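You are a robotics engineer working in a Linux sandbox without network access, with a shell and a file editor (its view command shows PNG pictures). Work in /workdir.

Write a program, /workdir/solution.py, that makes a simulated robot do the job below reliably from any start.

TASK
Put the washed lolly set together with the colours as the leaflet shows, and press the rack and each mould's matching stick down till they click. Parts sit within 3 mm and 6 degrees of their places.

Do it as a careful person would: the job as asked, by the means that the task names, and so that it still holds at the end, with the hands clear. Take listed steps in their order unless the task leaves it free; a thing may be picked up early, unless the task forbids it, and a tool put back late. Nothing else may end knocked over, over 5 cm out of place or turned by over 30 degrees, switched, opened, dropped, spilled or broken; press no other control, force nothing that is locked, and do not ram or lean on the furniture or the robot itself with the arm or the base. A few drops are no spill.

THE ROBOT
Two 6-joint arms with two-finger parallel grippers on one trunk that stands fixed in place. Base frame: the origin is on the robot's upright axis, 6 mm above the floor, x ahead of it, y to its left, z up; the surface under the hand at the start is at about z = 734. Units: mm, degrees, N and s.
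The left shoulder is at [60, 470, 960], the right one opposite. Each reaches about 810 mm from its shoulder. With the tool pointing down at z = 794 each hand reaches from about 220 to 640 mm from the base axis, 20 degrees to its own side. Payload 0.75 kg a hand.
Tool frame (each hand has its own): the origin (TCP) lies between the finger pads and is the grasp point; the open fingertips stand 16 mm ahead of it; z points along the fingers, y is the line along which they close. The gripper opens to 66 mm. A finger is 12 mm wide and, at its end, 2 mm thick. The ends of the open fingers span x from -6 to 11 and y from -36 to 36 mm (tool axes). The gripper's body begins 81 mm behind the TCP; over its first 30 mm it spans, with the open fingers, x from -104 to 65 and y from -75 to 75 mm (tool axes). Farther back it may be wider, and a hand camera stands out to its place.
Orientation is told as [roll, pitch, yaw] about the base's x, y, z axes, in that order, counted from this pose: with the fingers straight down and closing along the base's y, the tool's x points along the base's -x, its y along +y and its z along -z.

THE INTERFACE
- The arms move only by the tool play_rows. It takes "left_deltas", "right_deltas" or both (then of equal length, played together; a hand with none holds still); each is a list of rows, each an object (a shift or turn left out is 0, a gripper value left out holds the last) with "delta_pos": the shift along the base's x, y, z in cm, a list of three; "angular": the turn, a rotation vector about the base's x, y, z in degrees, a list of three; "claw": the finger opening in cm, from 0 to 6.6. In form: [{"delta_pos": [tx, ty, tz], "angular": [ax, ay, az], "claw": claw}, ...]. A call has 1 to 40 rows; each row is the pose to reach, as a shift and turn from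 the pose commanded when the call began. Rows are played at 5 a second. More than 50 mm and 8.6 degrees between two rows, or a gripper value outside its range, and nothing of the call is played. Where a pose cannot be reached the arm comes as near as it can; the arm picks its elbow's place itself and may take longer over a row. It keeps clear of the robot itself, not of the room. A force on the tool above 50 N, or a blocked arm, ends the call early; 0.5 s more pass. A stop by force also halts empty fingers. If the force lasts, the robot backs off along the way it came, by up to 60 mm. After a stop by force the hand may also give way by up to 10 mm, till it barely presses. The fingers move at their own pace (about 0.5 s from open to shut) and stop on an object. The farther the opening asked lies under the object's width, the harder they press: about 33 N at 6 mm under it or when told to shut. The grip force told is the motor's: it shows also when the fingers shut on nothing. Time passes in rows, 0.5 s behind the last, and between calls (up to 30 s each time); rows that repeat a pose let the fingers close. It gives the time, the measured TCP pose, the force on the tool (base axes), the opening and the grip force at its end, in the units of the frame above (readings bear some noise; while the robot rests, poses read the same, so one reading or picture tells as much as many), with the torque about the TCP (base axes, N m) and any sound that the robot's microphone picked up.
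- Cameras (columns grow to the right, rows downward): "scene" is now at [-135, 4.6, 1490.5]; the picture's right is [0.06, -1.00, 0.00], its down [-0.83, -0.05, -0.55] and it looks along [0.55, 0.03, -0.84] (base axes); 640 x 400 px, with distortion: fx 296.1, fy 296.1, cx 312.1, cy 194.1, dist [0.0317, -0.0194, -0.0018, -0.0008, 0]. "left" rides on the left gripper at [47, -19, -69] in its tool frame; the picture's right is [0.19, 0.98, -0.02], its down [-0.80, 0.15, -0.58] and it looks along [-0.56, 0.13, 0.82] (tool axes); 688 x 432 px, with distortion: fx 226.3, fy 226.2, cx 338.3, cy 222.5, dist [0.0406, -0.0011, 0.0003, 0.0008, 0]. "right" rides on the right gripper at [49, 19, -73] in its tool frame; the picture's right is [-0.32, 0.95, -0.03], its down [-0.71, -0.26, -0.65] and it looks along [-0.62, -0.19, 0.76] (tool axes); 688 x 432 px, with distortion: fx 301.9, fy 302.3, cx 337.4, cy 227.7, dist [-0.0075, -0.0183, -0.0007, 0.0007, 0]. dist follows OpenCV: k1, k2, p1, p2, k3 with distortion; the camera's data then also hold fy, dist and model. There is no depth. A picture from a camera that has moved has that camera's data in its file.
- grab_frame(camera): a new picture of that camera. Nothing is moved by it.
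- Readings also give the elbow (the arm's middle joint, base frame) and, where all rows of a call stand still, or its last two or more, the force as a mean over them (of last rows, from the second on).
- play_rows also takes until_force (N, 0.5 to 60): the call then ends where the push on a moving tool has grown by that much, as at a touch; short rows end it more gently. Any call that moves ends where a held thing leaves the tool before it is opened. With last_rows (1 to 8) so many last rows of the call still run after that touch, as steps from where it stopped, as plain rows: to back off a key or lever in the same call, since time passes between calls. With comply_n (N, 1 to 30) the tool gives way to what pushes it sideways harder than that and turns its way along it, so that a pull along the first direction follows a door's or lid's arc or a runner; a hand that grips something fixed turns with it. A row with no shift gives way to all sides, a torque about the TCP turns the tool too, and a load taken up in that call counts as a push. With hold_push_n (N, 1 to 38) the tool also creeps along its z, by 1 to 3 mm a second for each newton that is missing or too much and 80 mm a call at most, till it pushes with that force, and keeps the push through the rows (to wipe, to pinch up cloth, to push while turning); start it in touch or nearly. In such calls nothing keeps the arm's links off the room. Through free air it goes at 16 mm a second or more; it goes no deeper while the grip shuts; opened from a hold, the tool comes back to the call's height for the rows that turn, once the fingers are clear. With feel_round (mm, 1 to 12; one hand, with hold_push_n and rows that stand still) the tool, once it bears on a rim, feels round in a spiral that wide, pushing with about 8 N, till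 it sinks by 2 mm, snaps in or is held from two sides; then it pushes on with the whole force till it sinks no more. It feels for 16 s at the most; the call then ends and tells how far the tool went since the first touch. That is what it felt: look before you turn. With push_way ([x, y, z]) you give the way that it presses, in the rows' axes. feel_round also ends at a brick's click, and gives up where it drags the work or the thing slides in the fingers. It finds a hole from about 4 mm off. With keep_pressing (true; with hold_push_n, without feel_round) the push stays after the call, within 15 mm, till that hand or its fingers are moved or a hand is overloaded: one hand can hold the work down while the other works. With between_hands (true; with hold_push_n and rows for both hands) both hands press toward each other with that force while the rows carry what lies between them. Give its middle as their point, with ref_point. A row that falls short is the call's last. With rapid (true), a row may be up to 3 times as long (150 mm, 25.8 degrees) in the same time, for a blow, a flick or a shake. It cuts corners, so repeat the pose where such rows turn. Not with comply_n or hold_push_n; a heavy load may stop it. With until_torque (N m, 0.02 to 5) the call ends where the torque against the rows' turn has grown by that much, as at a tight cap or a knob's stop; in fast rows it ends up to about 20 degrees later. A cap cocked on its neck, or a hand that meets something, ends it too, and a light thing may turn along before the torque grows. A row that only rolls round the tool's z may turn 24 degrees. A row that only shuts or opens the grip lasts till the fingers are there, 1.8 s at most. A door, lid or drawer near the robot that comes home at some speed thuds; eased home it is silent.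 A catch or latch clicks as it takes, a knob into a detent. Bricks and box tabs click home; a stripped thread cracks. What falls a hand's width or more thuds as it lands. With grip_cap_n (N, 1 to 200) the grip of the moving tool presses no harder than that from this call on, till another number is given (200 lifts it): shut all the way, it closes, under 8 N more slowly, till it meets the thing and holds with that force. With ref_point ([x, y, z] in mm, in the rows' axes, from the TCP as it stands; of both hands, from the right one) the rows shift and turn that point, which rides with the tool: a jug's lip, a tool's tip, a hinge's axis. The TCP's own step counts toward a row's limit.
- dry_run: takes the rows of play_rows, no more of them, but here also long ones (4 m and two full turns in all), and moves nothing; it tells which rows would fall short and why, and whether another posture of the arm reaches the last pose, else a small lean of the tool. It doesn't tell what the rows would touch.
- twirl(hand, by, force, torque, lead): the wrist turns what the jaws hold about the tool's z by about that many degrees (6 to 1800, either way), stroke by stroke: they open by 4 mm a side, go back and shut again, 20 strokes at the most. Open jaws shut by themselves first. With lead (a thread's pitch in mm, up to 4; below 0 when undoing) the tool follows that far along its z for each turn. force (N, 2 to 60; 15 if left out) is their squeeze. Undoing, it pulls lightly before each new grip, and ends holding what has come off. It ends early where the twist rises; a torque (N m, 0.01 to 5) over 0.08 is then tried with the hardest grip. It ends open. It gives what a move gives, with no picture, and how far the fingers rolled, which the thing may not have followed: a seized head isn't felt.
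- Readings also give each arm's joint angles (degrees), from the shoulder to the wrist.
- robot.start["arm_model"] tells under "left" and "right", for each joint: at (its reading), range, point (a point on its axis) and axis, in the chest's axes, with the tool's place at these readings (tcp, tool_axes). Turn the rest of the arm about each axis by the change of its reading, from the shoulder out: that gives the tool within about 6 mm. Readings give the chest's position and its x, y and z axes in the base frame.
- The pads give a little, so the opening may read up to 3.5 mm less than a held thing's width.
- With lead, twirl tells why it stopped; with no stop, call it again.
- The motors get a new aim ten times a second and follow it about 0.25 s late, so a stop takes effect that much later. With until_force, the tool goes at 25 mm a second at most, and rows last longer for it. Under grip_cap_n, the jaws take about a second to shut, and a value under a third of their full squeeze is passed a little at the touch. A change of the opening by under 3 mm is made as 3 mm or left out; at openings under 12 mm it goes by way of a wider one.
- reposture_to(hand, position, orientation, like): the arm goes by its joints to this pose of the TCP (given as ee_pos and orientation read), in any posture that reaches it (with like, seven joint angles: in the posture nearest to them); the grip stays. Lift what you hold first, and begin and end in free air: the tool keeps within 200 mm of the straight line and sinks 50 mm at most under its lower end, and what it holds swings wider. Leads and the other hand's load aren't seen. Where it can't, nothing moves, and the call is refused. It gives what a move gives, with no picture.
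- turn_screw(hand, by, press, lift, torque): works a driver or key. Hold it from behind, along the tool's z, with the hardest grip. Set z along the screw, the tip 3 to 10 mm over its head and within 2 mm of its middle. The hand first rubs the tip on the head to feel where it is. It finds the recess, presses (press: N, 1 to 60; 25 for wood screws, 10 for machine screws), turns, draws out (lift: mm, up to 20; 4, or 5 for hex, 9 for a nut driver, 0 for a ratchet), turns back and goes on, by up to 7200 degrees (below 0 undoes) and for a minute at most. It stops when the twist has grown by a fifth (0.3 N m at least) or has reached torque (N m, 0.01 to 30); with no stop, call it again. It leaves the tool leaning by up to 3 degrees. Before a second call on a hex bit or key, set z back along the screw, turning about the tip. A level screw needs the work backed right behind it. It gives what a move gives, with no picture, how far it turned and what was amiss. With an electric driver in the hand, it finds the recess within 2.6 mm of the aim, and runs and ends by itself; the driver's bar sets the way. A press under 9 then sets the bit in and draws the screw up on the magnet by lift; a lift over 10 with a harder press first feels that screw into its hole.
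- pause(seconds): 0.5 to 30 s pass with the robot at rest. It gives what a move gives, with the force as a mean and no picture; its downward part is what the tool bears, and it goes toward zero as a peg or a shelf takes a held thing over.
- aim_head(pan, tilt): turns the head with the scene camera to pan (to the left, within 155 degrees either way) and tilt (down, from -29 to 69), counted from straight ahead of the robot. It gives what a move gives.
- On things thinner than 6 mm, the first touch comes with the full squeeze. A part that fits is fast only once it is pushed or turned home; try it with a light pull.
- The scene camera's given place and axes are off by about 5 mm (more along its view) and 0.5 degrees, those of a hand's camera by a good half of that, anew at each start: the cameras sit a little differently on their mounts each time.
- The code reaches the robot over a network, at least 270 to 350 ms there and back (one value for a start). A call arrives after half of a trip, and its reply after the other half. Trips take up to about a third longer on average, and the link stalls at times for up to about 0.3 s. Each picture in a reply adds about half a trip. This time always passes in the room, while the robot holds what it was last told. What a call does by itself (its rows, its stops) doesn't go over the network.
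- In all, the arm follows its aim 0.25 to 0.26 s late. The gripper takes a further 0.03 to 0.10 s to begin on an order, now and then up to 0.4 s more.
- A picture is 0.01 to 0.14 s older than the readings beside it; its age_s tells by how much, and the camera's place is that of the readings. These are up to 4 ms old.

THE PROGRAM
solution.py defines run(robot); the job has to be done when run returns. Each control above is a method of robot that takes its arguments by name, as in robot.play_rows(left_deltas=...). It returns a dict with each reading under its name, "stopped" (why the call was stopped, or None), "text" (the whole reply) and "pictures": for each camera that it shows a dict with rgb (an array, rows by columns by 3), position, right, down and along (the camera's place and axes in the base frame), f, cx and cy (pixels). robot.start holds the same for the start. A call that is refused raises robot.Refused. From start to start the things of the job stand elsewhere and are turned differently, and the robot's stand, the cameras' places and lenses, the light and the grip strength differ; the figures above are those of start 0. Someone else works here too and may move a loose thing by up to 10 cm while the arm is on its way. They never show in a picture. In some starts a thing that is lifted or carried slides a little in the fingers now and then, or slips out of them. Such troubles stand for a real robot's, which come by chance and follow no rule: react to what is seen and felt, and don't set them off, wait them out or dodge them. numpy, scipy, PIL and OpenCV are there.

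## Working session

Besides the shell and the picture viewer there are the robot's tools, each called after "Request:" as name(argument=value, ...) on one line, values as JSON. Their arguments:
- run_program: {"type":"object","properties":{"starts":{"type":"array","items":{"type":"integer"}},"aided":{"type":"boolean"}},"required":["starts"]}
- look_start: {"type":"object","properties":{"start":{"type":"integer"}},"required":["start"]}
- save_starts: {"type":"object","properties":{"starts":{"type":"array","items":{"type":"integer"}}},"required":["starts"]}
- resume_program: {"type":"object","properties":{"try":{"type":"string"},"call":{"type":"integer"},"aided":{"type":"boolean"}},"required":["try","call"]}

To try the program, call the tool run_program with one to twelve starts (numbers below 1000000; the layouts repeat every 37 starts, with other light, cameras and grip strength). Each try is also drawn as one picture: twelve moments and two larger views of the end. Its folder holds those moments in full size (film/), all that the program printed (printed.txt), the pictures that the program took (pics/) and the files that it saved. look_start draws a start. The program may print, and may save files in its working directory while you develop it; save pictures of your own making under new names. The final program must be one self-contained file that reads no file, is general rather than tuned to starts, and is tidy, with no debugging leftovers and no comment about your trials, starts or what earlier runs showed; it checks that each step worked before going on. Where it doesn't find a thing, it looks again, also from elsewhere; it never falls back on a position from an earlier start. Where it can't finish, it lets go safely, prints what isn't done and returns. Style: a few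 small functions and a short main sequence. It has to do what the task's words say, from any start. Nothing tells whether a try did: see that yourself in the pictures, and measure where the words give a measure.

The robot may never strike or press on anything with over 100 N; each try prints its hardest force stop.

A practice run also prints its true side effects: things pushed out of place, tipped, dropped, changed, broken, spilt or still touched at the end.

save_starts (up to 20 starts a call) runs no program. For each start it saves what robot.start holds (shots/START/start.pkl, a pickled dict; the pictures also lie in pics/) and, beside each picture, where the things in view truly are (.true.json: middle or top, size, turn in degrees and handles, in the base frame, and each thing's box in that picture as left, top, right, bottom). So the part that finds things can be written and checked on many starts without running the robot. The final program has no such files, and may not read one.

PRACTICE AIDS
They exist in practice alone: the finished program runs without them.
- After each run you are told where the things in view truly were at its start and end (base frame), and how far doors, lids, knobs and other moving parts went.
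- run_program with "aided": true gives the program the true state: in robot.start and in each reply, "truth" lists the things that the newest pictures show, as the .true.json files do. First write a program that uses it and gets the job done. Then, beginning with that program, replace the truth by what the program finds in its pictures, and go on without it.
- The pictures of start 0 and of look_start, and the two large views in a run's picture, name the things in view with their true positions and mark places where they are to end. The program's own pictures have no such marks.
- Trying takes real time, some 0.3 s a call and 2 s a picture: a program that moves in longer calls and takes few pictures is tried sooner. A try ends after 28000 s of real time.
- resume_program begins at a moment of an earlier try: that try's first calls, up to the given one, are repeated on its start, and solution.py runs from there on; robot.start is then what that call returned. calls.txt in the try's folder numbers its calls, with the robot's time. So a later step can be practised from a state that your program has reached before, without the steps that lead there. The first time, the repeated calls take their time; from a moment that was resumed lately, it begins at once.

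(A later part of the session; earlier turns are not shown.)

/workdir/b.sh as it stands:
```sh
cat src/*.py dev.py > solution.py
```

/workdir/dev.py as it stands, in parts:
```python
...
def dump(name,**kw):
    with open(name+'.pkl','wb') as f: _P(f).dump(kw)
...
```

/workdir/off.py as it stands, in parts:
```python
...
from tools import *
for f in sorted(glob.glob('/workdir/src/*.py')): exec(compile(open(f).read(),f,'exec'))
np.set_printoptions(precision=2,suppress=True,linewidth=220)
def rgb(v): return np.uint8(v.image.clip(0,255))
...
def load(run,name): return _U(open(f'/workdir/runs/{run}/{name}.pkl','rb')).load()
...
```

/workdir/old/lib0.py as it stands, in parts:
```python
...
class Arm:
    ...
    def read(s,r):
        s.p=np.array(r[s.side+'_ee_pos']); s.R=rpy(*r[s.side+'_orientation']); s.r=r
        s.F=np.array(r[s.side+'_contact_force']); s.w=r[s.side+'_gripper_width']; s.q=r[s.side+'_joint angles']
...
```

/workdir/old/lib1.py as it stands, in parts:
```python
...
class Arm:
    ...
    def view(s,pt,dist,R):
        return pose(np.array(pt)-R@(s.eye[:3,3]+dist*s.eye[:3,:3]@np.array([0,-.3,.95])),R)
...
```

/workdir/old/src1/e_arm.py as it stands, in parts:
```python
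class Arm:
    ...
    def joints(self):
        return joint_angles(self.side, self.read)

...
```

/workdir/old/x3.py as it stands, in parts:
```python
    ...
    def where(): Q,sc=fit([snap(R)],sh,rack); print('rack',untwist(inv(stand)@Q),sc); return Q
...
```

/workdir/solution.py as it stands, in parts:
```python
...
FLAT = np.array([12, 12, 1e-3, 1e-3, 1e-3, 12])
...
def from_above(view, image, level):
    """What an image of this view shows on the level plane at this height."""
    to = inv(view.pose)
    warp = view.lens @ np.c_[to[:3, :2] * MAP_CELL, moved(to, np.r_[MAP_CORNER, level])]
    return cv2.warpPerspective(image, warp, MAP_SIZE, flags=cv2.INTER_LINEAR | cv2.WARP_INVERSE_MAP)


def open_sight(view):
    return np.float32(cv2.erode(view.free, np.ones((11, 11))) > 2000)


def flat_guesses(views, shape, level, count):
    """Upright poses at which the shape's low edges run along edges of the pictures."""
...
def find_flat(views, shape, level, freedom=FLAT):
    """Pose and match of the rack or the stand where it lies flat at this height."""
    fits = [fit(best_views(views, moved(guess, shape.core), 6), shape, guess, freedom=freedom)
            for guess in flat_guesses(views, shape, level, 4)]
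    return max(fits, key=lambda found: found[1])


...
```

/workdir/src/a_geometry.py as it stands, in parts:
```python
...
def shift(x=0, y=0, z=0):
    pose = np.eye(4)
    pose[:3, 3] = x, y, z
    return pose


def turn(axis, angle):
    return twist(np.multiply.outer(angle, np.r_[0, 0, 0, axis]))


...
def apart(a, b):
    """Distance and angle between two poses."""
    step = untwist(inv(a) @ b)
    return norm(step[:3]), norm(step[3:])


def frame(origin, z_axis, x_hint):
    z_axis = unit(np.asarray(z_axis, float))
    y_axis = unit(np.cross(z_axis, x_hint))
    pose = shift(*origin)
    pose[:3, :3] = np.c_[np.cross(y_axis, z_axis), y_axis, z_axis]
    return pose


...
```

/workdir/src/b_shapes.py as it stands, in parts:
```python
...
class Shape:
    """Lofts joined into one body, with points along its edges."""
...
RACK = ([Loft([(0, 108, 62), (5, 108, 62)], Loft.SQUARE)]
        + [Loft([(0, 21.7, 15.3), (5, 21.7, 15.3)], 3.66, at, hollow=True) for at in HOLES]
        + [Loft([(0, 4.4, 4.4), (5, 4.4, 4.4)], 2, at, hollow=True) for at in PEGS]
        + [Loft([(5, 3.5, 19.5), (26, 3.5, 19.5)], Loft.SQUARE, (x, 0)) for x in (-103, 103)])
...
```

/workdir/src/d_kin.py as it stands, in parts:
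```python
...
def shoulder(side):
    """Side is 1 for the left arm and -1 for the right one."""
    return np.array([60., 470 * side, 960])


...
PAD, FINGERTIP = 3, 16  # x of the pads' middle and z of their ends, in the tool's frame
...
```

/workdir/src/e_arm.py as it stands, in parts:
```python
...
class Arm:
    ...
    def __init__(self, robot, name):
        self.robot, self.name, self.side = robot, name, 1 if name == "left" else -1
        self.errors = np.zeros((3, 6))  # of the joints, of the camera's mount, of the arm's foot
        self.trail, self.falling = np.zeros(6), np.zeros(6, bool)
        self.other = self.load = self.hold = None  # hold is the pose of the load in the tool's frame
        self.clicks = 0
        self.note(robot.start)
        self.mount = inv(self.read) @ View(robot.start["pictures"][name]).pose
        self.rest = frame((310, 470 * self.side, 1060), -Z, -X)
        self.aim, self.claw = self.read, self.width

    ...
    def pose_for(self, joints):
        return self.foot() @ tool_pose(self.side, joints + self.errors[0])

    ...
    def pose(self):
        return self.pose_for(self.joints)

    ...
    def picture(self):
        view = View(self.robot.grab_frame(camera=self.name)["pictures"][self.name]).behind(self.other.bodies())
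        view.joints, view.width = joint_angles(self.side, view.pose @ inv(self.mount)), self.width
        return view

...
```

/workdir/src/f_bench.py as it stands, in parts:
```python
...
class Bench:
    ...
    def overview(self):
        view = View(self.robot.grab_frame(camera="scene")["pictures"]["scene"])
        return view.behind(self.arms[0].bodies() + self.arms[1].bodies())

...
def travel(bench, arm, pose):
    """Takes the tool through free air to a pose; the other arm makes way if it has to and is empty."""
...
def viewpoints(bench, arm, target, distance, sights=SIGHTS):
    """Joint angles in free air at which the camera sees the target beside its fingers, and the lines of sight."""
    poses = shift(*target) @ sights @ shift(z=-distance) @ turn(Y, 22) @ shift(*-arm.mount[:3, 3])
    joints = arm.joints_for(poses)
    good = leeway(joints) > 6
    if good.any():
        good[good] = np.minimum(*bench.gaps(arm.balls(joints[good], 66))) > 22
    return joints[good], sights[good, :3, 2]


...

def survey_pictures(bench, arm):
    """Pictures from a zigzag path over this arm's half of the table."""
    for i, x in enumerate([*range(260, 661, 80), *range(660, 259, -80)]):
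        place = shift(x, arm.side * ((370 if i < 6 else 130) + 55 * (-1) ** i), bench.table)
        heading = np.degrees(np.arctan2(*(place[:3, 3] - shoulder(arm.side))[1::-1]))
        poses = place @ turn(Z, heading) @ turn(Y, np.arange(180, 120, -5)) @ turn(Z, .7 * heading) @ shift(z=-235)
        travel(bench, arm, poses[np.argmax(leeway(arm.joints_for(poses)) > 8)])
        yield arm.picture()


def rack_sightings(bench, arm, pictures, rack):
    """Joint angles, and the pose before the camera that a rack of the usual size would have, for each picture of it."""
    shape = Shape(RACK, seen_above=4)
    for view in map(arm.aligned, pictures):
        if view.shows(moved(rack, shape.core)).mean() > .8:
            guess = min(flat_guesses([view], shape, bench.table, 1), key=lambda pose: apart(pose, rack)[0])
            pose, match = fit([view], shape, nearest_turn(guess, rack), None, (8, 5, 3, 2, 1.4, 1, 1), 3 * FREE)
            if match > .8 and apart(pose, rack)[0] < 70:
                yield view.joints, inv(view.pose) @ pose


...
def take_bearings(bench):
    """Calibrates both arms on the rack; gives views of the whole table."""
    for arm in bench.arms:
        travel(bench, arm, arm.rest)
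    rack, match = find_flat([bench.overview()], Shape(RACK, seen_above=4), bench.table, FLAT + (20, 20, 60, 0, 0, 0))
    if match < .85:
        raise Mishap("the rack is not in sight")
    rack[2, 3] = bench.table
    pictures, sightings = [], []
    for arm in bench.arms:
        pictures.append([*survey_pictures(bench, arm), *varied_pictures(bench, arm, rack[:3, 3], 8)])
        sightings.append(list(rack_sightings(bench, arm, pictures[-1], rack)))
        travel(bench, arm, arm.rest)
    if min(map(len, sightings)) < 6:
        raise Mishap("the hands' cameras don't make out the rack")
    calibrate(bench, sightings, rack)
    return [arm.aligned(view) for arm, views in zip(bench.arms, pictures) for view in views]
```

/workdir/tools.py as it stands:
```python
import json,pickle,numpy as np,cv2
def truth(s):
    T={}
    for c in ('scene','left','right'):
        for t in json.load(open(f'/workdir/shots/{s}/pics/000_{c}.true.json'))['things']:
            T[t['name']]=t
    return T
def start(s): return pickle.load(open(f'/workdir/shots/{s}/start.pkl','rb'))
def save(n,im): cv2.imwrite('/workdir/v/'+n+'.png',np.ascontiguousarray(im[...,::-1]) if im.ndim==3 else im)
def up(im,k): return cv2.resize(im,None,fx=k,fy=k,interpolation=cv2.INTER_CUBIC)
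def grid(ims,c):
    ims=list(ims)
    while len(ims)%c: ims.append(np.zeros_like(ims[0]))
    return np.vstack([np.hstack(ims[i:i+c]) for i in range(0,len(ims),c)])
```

Request:
run_program(starts=[0])

```text
start 0: the program ran to its end; ended at 199 s after 96 calls; force stops 0; side effects: none; picture: runs/019_start0/film.png
truly, at the start (base frame, mm): lolly stand middle [547.0, 101.0, 768.0], turned -96.0 degrees; yellow lolly mould middle [311.0, 298.0, 768.0], turned -173.0 degrees; green lolly mould middle [656.0, 429.0, 767.0], turned -172.0 degrees; red lolly mould middle [471.0, 340.0, 768.0], turned -12.0 degrees; purple lolly mould middle [407.0, 320.0, 768.0], turned -59.0 degrees; orange lolly mould middle [551.0, 265.0, 768.0], turned -140.0 degrees; blue lolly mould middle [632.0, 346.0, 768.0], turned -94.0 degrees; lolly rack middle [372.0, 148.0, 746.0], turned 99.0 degrees; yellow lolly stick middle [312.0, -110.0, 754.0], turned 40.0 degrees; green lolly stick middle [596.0, -132.0, 754.0], turned -38.0 degrees; red lolly stick middle [532.0, -94.0, 780.0], turned 54.0 degrees; purple lolly stick middle [605.0, -203.0, 752.0], turned -153.0 degrees; orange lolly stick middle [476.0, -191.0, 768.0], turned 13.0 degrees; blue lolly stick middle [343.0, -186.0, 754.0], turned -125.0 degrees; pump collar middle [400.0, 431.0, 750.0], turned 91.0 degrees; pump barrel middle [567.0, 517.0, 789.0], turned -117.0 degrees
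truly, at the end (base frame, mm): lolly stand middle [547.0, 101.0, 768.0], turned -96.0 degrees; yellow lolly mould middle [311.0, 298.0, 768.0], turned -173.0 degrees; green lolly mould middle [656.0, 429.0, 767.0], turned -172.0 degrees; red lolly mould middle [471.0, 340.0, 768.0], turned -12.0 degrees; purple lolly mould middle [407.0, 320.0, 768.0], turned -59.0 degrees; orange lolly mould middle [551.0, 265.0, 768.0], turned -140.0 degrees; blue lolly mould middle [632.0, 346.0, 768.0], turned -94.0 degrees; lolly rack middle [372.0, 148.0, 746.0], turned 99.0 degrees; yellow lolly stick middle [312.0, -110.0, 754.0], turned 40.0 degrees; green lolly stick middle [596.0, -132.0, 754.0], turned -38.0 degrees; red lolly stick middle [532.0, -94.0, 780.0], turned 54.0 degrees; purple lolly stick middle [605.0, -203.0, 752.0], turned -153.0 degrees; orange lolly stick middle [476.0, -191.0, 768.0], turned 13.0 degrees; blue lolly stick middle [343.0, -186.0, 754.0], turned -125.0 degrees; pump collar middle [400.0, 431.0, 750.0], turned 91.0 degrees; idler gear middle [337.0, -497.0, 742.0], turned -83.0 degrees
real 127 cpu 7 ['CAL [10, 6] [0.56 0.79 0.83 1.09 1.12 0.6 ] [ 2.21 28.82 -4.29  0.13 -2.79]', '']
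```

```bash
cd /workdir && cat runs/019_start0/log.txt; ls -la runs/019_start0; cat > t1.py <<'E'
from off import *
d=load('019_start0','look')
ims=[]
for v in d['views']:
    im=rgb(v); im[v.free<2000]=im[v.free<2000]//2+np.uint8([100,0,0]); ims.append(cv2.resize(im,(230,144),interpolation=cv2.INTER_AREA)); print(v.joints.round(),v.pose[:3,3].round())
save('p',grid(ims,6))
E
python t1.py
```

```text
CAL [10, 6] [0.56 0.79 0.83 1.09 1.12 0.6 ] [ 2.21 28.82 -4.29  0.13 -2.79]
total 34472
drwxr-xr-x  4 agent agent     4096 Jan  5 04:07 .
drwxr-xr-x 24 agent agent     4096 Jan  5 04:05 ..
-rw-r--r--  1 agent agent     2004 Jan  1  1970 calls.txt
drwxr-xr-x  2 agent agent     4096 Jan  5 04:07 film
-rw-r--r--  1 agent agent  1553318 Jan  1  1970 film.png
-rw-r--r--  1 agent agent       76 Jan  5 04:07 log.txt
-rw-r--r--  1 agent agent 33437347 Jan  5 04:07 look.pkl
drwxr-xr-x  2 agent agent     4096 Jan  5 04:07 pics
-rw-r--r--  1 agent agent       99 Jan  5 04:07 printed.txt
-rw-r--r--  1 agent agent   224368 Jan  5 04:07 rec.pkl
-rw-r--r--  1 agent agent    46663 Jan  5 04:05 solution.py
[ 13. -28. 133.  -0.  74.   9.] [ 206.  417. 1040.]
[ 29.  -5. 113.   0.  72.  20.] [ 288.  310. 1035.]
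[  7.   3. 103.   0.  74.   5.] [ 370.  410. 1040.]
[20. 22. 76. -0. 81. 14.] [ 446.  303. 1037.]
[ 5. 36. 53.  0. 91.  3.] [ 531.  408. 1039.]
[15. 41. 46. -0. 83. 10.] [ 555.  312. 1023.]
[25. 44. 41. -0. 80. 17.] [ 538.  208. 1017.]
[37. 41. 47. -0. 77. 26.] [ 464.  113. 1018.]
[33. 37. 51.  0. 92. 23.] [ 449.  174. 1040.]
[47. 39. 48. -0. 93. 33.] [ 368.   73. 1036.]
[46.  9. 95.  0. 76. 32.] [ 283.  181. 1038.]
[63. 18. 83. -0. 79. 44.] [ 209.   76. 1033.]
[ 60.  43.  57. -27.  99. -60.] [ 366.  106. 1007.]
[ 49.   1. 119. -22.  42. -53.] [330. 266. 983.]
[ 27.  21.  91.  11.  73. -37.] [389. 289. 976.]
[ 12.  22. 104.  50.  69.  79.] [446. 259. 969.]
[ 51.  -2. 127.  -2.  31. 108.] [260. 157. 971.]
[ 68.  21.  97. -22.  66. 107.] [226.  64. 928.]
[ 24.  -2. 134.  62.  27. 128.] [389. 279. 980.]
[ 28.  38.  65.  30.  85. 142.] [510. 139. 970.]
[ 13. -28. 133.  -0.  75.   8.] [ 205. -413. 1048.]
[ 29.  -5. 113.  -0.  71.  21.] [ 287. -304. 1043.]
[  7.   3. 103.   0.  74.   5.] [ 371. -410. 1047.]
[20. 22. 76. -0. 81. 14.] [ 448. -302. 1045.]
[ 5. 36. 54.  0. 91.  3.] [ 532. -408. 1048.]
[14. 42. 44.  0. 84. 10.] [ 559. -317. 1032.]
[26. 44. 41. -0. 80. 18.] [ 536. -206. 1027.]
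[37. 41. 47. -0. 77. 26.] [ 466. -115. 1029.]
[33. 35. 54.  0. 91. 23.] [ 447. -179. 1051.]
[48. 39. 47. -0. 93. 33.] [ 369.  -72. 1050.]
[45.  9. 95.  0. 76. 32.] [ 288. -183. 1052.]
[63. 18. 84. -0. 79. 45.] [ 206.  -77. 1044.]
[60. 37. 71.  1. 51. -0.] [298. -14. 936.]
[53. 48. 49. 21. 70. 45.] [331.  39. 978.]
[46. 41. 71. 53. 52. 74.] [391.  24. 986.]
[49. 36. 82. 58. 36. 98.] [393.  28. 982.]
[ 44.  49.  56.  51.  59. 115.] [453.  42. 985.]
[ 71.  50.  46.  -9.  62. 128.] [259. 149. 977.]
[ 59.  43.  56.  14.  50. 142.] [ 364.  104. 1009.]
[ 48.  44.  61.  39.  48. 154.] [457.  42. 985.]
[ 52.  22.  91. -44.  40.  73.] [382.  86. 967.]
[ 40.   8. 111. -46.  28.  70.] [388. 202. 975.]
[ 42.   7. 114. -52.  27.  74.] [ 373. -204.  977.]
[ 53.  23.  90. -50.  42.  79.] [381. -86. 976.]
```

View /workdir/v/p.png

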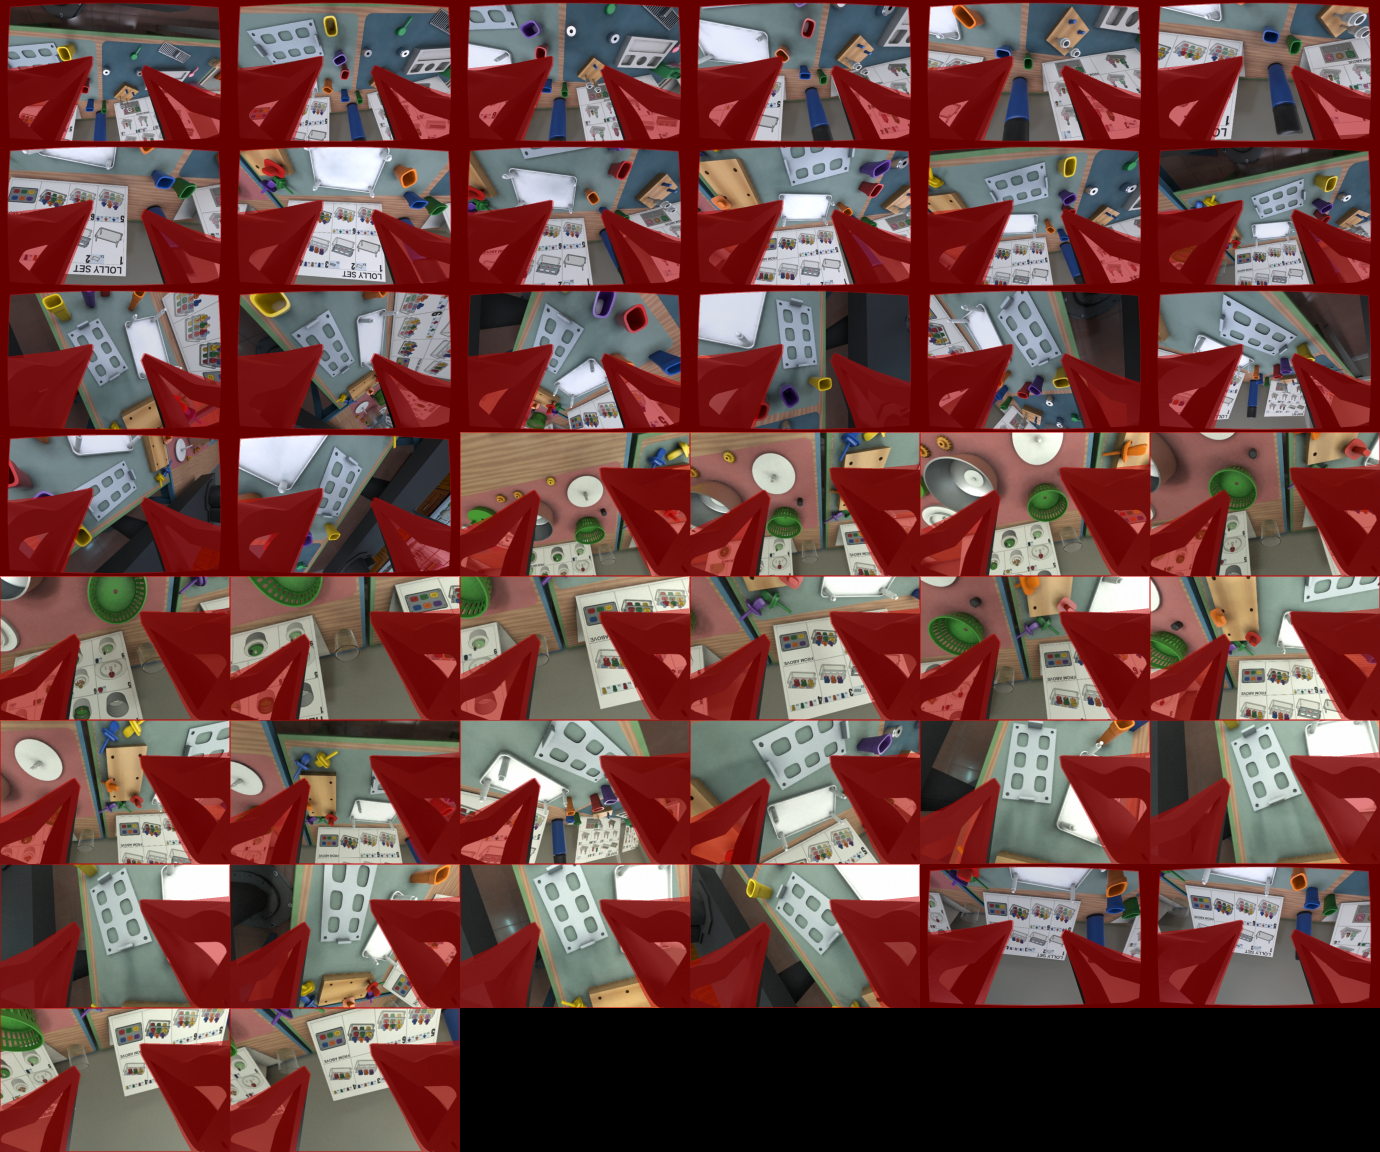

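```bash
cd /workdir && cat > ed.py <<'E'
def rep(f,a,b,n=1):
    p='/workdir/src/'+f+'.py' if '.' not in f else f; s=open(p).read(); assert s.count(a)>=1,(f,a); assert n==0 or s.count(a)==n,(f,a,s.count(a)); open(p,'w').write(s.replace(a,b))
def cut(f,a,b,new):
    p='/workdir/src/'+f+'.py' if '.' not in f else f; s=open(p).read(); i=s.index(a); j=s.index(b,i+1) if b else len(s); open(p,'w').write(s[:i]+new+s[j:])
E
python - <<'E'
from ed import *
rep('e_arm','''        self.rest = ''','''        self.sight = frame(self.mount[:3, 3], (12, 0, FINGERTIP) - self.mount[:3, 3], X)  # past the open fingers
        self.rest = ''')
rep('f_bench','@ turn(Y, 22) @ shift(*-arm.mount[:3, 3])','@ inv(arm.sight)')
cut('f_bench','def survey_pictures','def rack_sightings','''def survey_pictures(bench, arm, middle):
    """Pictures from a zigzag path over the table on this arm's side of the middle."""
    steps = np.arange(300, 730, 60)
    for i, x in enumerate([*steps, *steps[::-1]]):
        place = shift(x, middle + arm.side * ((330 if i < len(steps) else 140) + 55 * (-1) ** i), bench.table)
        heading = np.degrees(np.arctan2(*(place[:3, 3] - shoulder(arm.side))[1::-1]))
        sights = turn(Z, heading) @ turn(Y, np.arange(176, 125, -4)) @ turn(Z, .7 * heading)
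        for joints in viewpoints(bench, arm, place[:3, 3], 330, sights)[0][:1]:
            travel(bench, arm, arm.pose_for(joints))
            yield arm.picture()


''')
rep('f_bench','.mean() > .8:','.mean() > .7:')
rep('f_bench','guess = min(flat_guesses([view], shape, bench.table, 1), key=lambda pose: apart(pose, rack)[0])','guess, = flat_guesses([view], shape, bench.table, 1)')
rep('f_bench','''    rack, match = find_flat([bench.overview()], Shape(RACK, seen_above=4), bench.table, FLAT + (20, 20, 60, 0, 0, 0))
''','''    view = bench.overview()
    rack, match = find_flat([view], Shape(RACK, seen_above=4), bench.table, FLAT + (20, 20, 60, 0, 0, 0))
''')
rep('f_bench','''    rack[2, 3] = bench.table
''','''    ray = (rack - view.pose)[:3, 3]
    rack[:3, 3] += ray * (bench.table - rack[2, 3]) / ray[2]
''')
rep('f_bench','survey_pictures(bench, arm), ','survey_pictures(bench, arm, rack[1, 3]), ')
cut('z_main','    for arm in bench.arms:','    dump(','')
E
sh b.sh
```

```text
(no output)
```

Request:
run_program(starts=[0,13])

```text
start 0: the program ran to its end; ended at 187 s after 102 calls; force stops 0; side effects: none; picture: runs/020_start0/film.png
truly, at the start (base frame, mm): lolly stand middle [547.0, 101.0, 768.0], turned -96.0 degrees; yellow lolly mould middle [311.0, 298.0, 768.0], turned -173.0 degrees; green lolly mould middle [656.0, 429.0, 767.0], turned -172.0 degrees; red lolly mould middle [471.0, 340.0, 768.0], turned -12.0 degrees; purple lolly mould middle [407.0, 320.0, 768.0], turned -59.0 degrees; orange lolly mould middle [551.0, 265.0, 768.0], turned -140.0 degrees; blue lolly mould middle [632.0, 346.0, 768.0], turned -94.0 degrees; lolly rack middle [372.0, 148.0, 746.0], turned 99.0 degrees; yellow lolly stick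 middle [312.0, -110.0, 754.0], turned 40.0 degrees; green lolly stick middle [596.0, -132.0, 754.0], turned -38.0 degrees; red lolly stick middle [532.0, -94.0, 780.0], turned 54.0 degrees; purple lolly stick middle [605.0, -203.0, 752.0], turned -153.0 degrees; orange lolly stick middle [476.0, -191.0, 768.0], turned 13.0 degrees; blue lolly stick middle [343.0, -186.0, 754.0], turned -125.0 degrees; pump collar middle [400.0, 431.0, 750.0], turned 91.0 degrees; pump barrel middle [567.0, 517.0, 789.0], turned -117.0 degrees
truly, at the end (base frame, mm): lolly stand middle [547.0, 101.0, 768.0], turned -96.0 degrees; yellow lolly mould middle [311.0, 298.0, 768.0], turned -173.0 degrees; green lolly mould middle [656.0, 429.0, 767.0], turned -172.0 degrees; red lolly mould middle [471.0, 340.0, 768.0], turned -12.0 degrees; purple lolly mould middle [407.0, 320.0, 768.0], turned -59.0 degrees; orange lolly mould middle [551.0, 265.0, 768.0], turned -140.0 degrees; blue lolly mould middle [632.0, 346.0, 768.0], turned -94.0 degrees; lolly rack middle [372.0, 148.0, 746.0], turned 99.0 degrees; yellow lolly stick middle [312.0, -110.0, 754.0], turned 40.0 degrees; green lolly stick middle [596.0, -132.0, 754.0], turned -38.0 degrees; red lolly stick middle [532.0, -94.0, 780.0], turned 54.0 degrees; purple lolly stick middle [605.0, -203.0, 752.0], turned -153.0 degrees; orange lolly stick middle [476.0, -191.0, 768.0], turned 13.0 degrees; blue lolly stick middle [343.0, -186.0, 754.0], turned -125.0 degrees; pump collar middle [400.0, 431.0, 750.0], turned 91.0 degrees; green pump head middle [310.0, 550.0, 744.0], turned -112.0 degrees
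real 125 cpu 8 ['CAL [15, 10] [0.54 0.75 0.96 1.22 1.46 0.72] [ 4.21 11.52 -4.86  0.2  -2.96]', '']

start 13: the program ran to its end; ended at 197 s after 102 calls; force stops 0; side effects: none; picture: runs/020_start13/film.png
truly, at the start (base frame, mm): lolly stand middle [550.0, 47.0, 776.0], turned -93.0 degrees; yellow lolly mould middle [590.0, 305.0, 775.0], turned 132.0 degrees; green lolly mould middle [594.0, 230.0, 775.0], turned -96.0 degrees; red lolly mould middle [508.0, 315.0, 775.0], turned 7.0 degrees; purple lolly mould middle [386.0, 295.0, 775.0], turned 37.0 degrees; orange lolly mould middle [451.0, 245.0, 775.0], turned 12.0 degrees; blue lolly mould middle [686.0, 252.0, 775.0], turned 33.0 degrees; lolly rack middle [370.0, 69.0, 752.0], turned -95.0 degrees; yellow lolly stick middle [263.0, -227.0, 760.0], turned -109.0 degrees; green lolly stick middle [344.0, -84.0, 760.0], turned -64.0 degrees; red lolly stick middle [558.0, -162.0, 760.0], turned 42.0 degrees; purple lolly stick middle [568.0, -292.0, 760.0], turned -99.0 degrees; orange lolly stick middle [593.0, -214.0, 760.0], turned -42.0 degrees; blue lolly stick middle [577.0, -97.0, 754.0], turned -176.0 degrees; stick block middle [425.0, -194.0, 799.0], turned 81.0 degrees; pump collar middle [438.0, 348.0, 754.0], turned 116.0 degrees
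truly, at the end (base frame, mm): lolly stand middle [550.0, 47.0, 776.0], turned -93.0 degrees; yellow lolly mould middle [590.0, 305.0, 775.0], turned 132.0 degrees; green lolly mould middle [594.0, 230.0, 775.0], turned -96.0 degrees; red lolly mould middle [508.0, 315.0, 775.0], turned 7.0 degrees; purple lolly mould middle [386.0, 295.0, 775.0], turned 37.0 degrees; orange lolly mould middle [451.0, 245.0, 775.0], turned 12.0 degrees; blue lolly mould middle [686.0, 252.0, 775.0], turned 33.0 degrees; lolly rack middle [370.0, 69.0, 752.0], turned -95.0 degrees; yellow lolly stick middle [263.0, -227.0, 760.0], turned -109.0 degrees; green lolly stick middle [344.0, -84.0, 760.0], turned -64.0 degrees; red lolly stick middle [558.0, -162.0, 760.0], turned 42.0 degrees; purple lolly stick middle [568.0, -292.0, 760.0], turned -99.0 degrees; orange lolly stick middle [593.0, -214.0, 760.0], turned -42.0 degrees; blue lolly stick middle [577.0, -97.0, 754.0], turned -176.0 degrees; green pump head middle [340.0, 451.0, 748.0], turned -66.0 degrees; drive plate middle [359.0, -519.0, 766.0], turned -133.0 degrees
real 131 cpu 9 ['CAL [11, 13] [0.6  0.46 1.24 1.62 0.81 0.4 ] [-3.29  5.4   0.28  0.11  5.96]', '']
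```

```bash
cd /workdir && cat > t1.py <<'E'
from off import *
d=load('020_start13','look')
ims=[]
for v in d['views']:
    im=rgb(v); im[v.free<2000]=im[v.free<2000]//2+np.uint8([100,0,0]); ims.append(cv2.resize(im,(172,108),interpolation=cv2.INTER_AREA))
g=grid(ims,8)
c=sum(from_above(v,open_sight(v),760) for v in d['views']); c=cv2.applyColorMap(np.uint8(np.clip(c*12,0,255)),cv2.COLORMAP_TURBO)[...,::-1]
o=np.array([np.where(from_above(v,open_sight(v),741)[...,None]>.99,from_above(v,v.image,741),np.nan) for v in d['views']]); o=np.uint8(np.nan_to_num(np.nanmedian(o,0)))
save('p',np.vstack([g,np.hstack([cv2.resize(a.transpose(1,0,2)[::-1,::-1],(688,372)) for a in (c,o)])]))
E
python t1.py 2>&1 | tail -3
```

```text
(no output)
```

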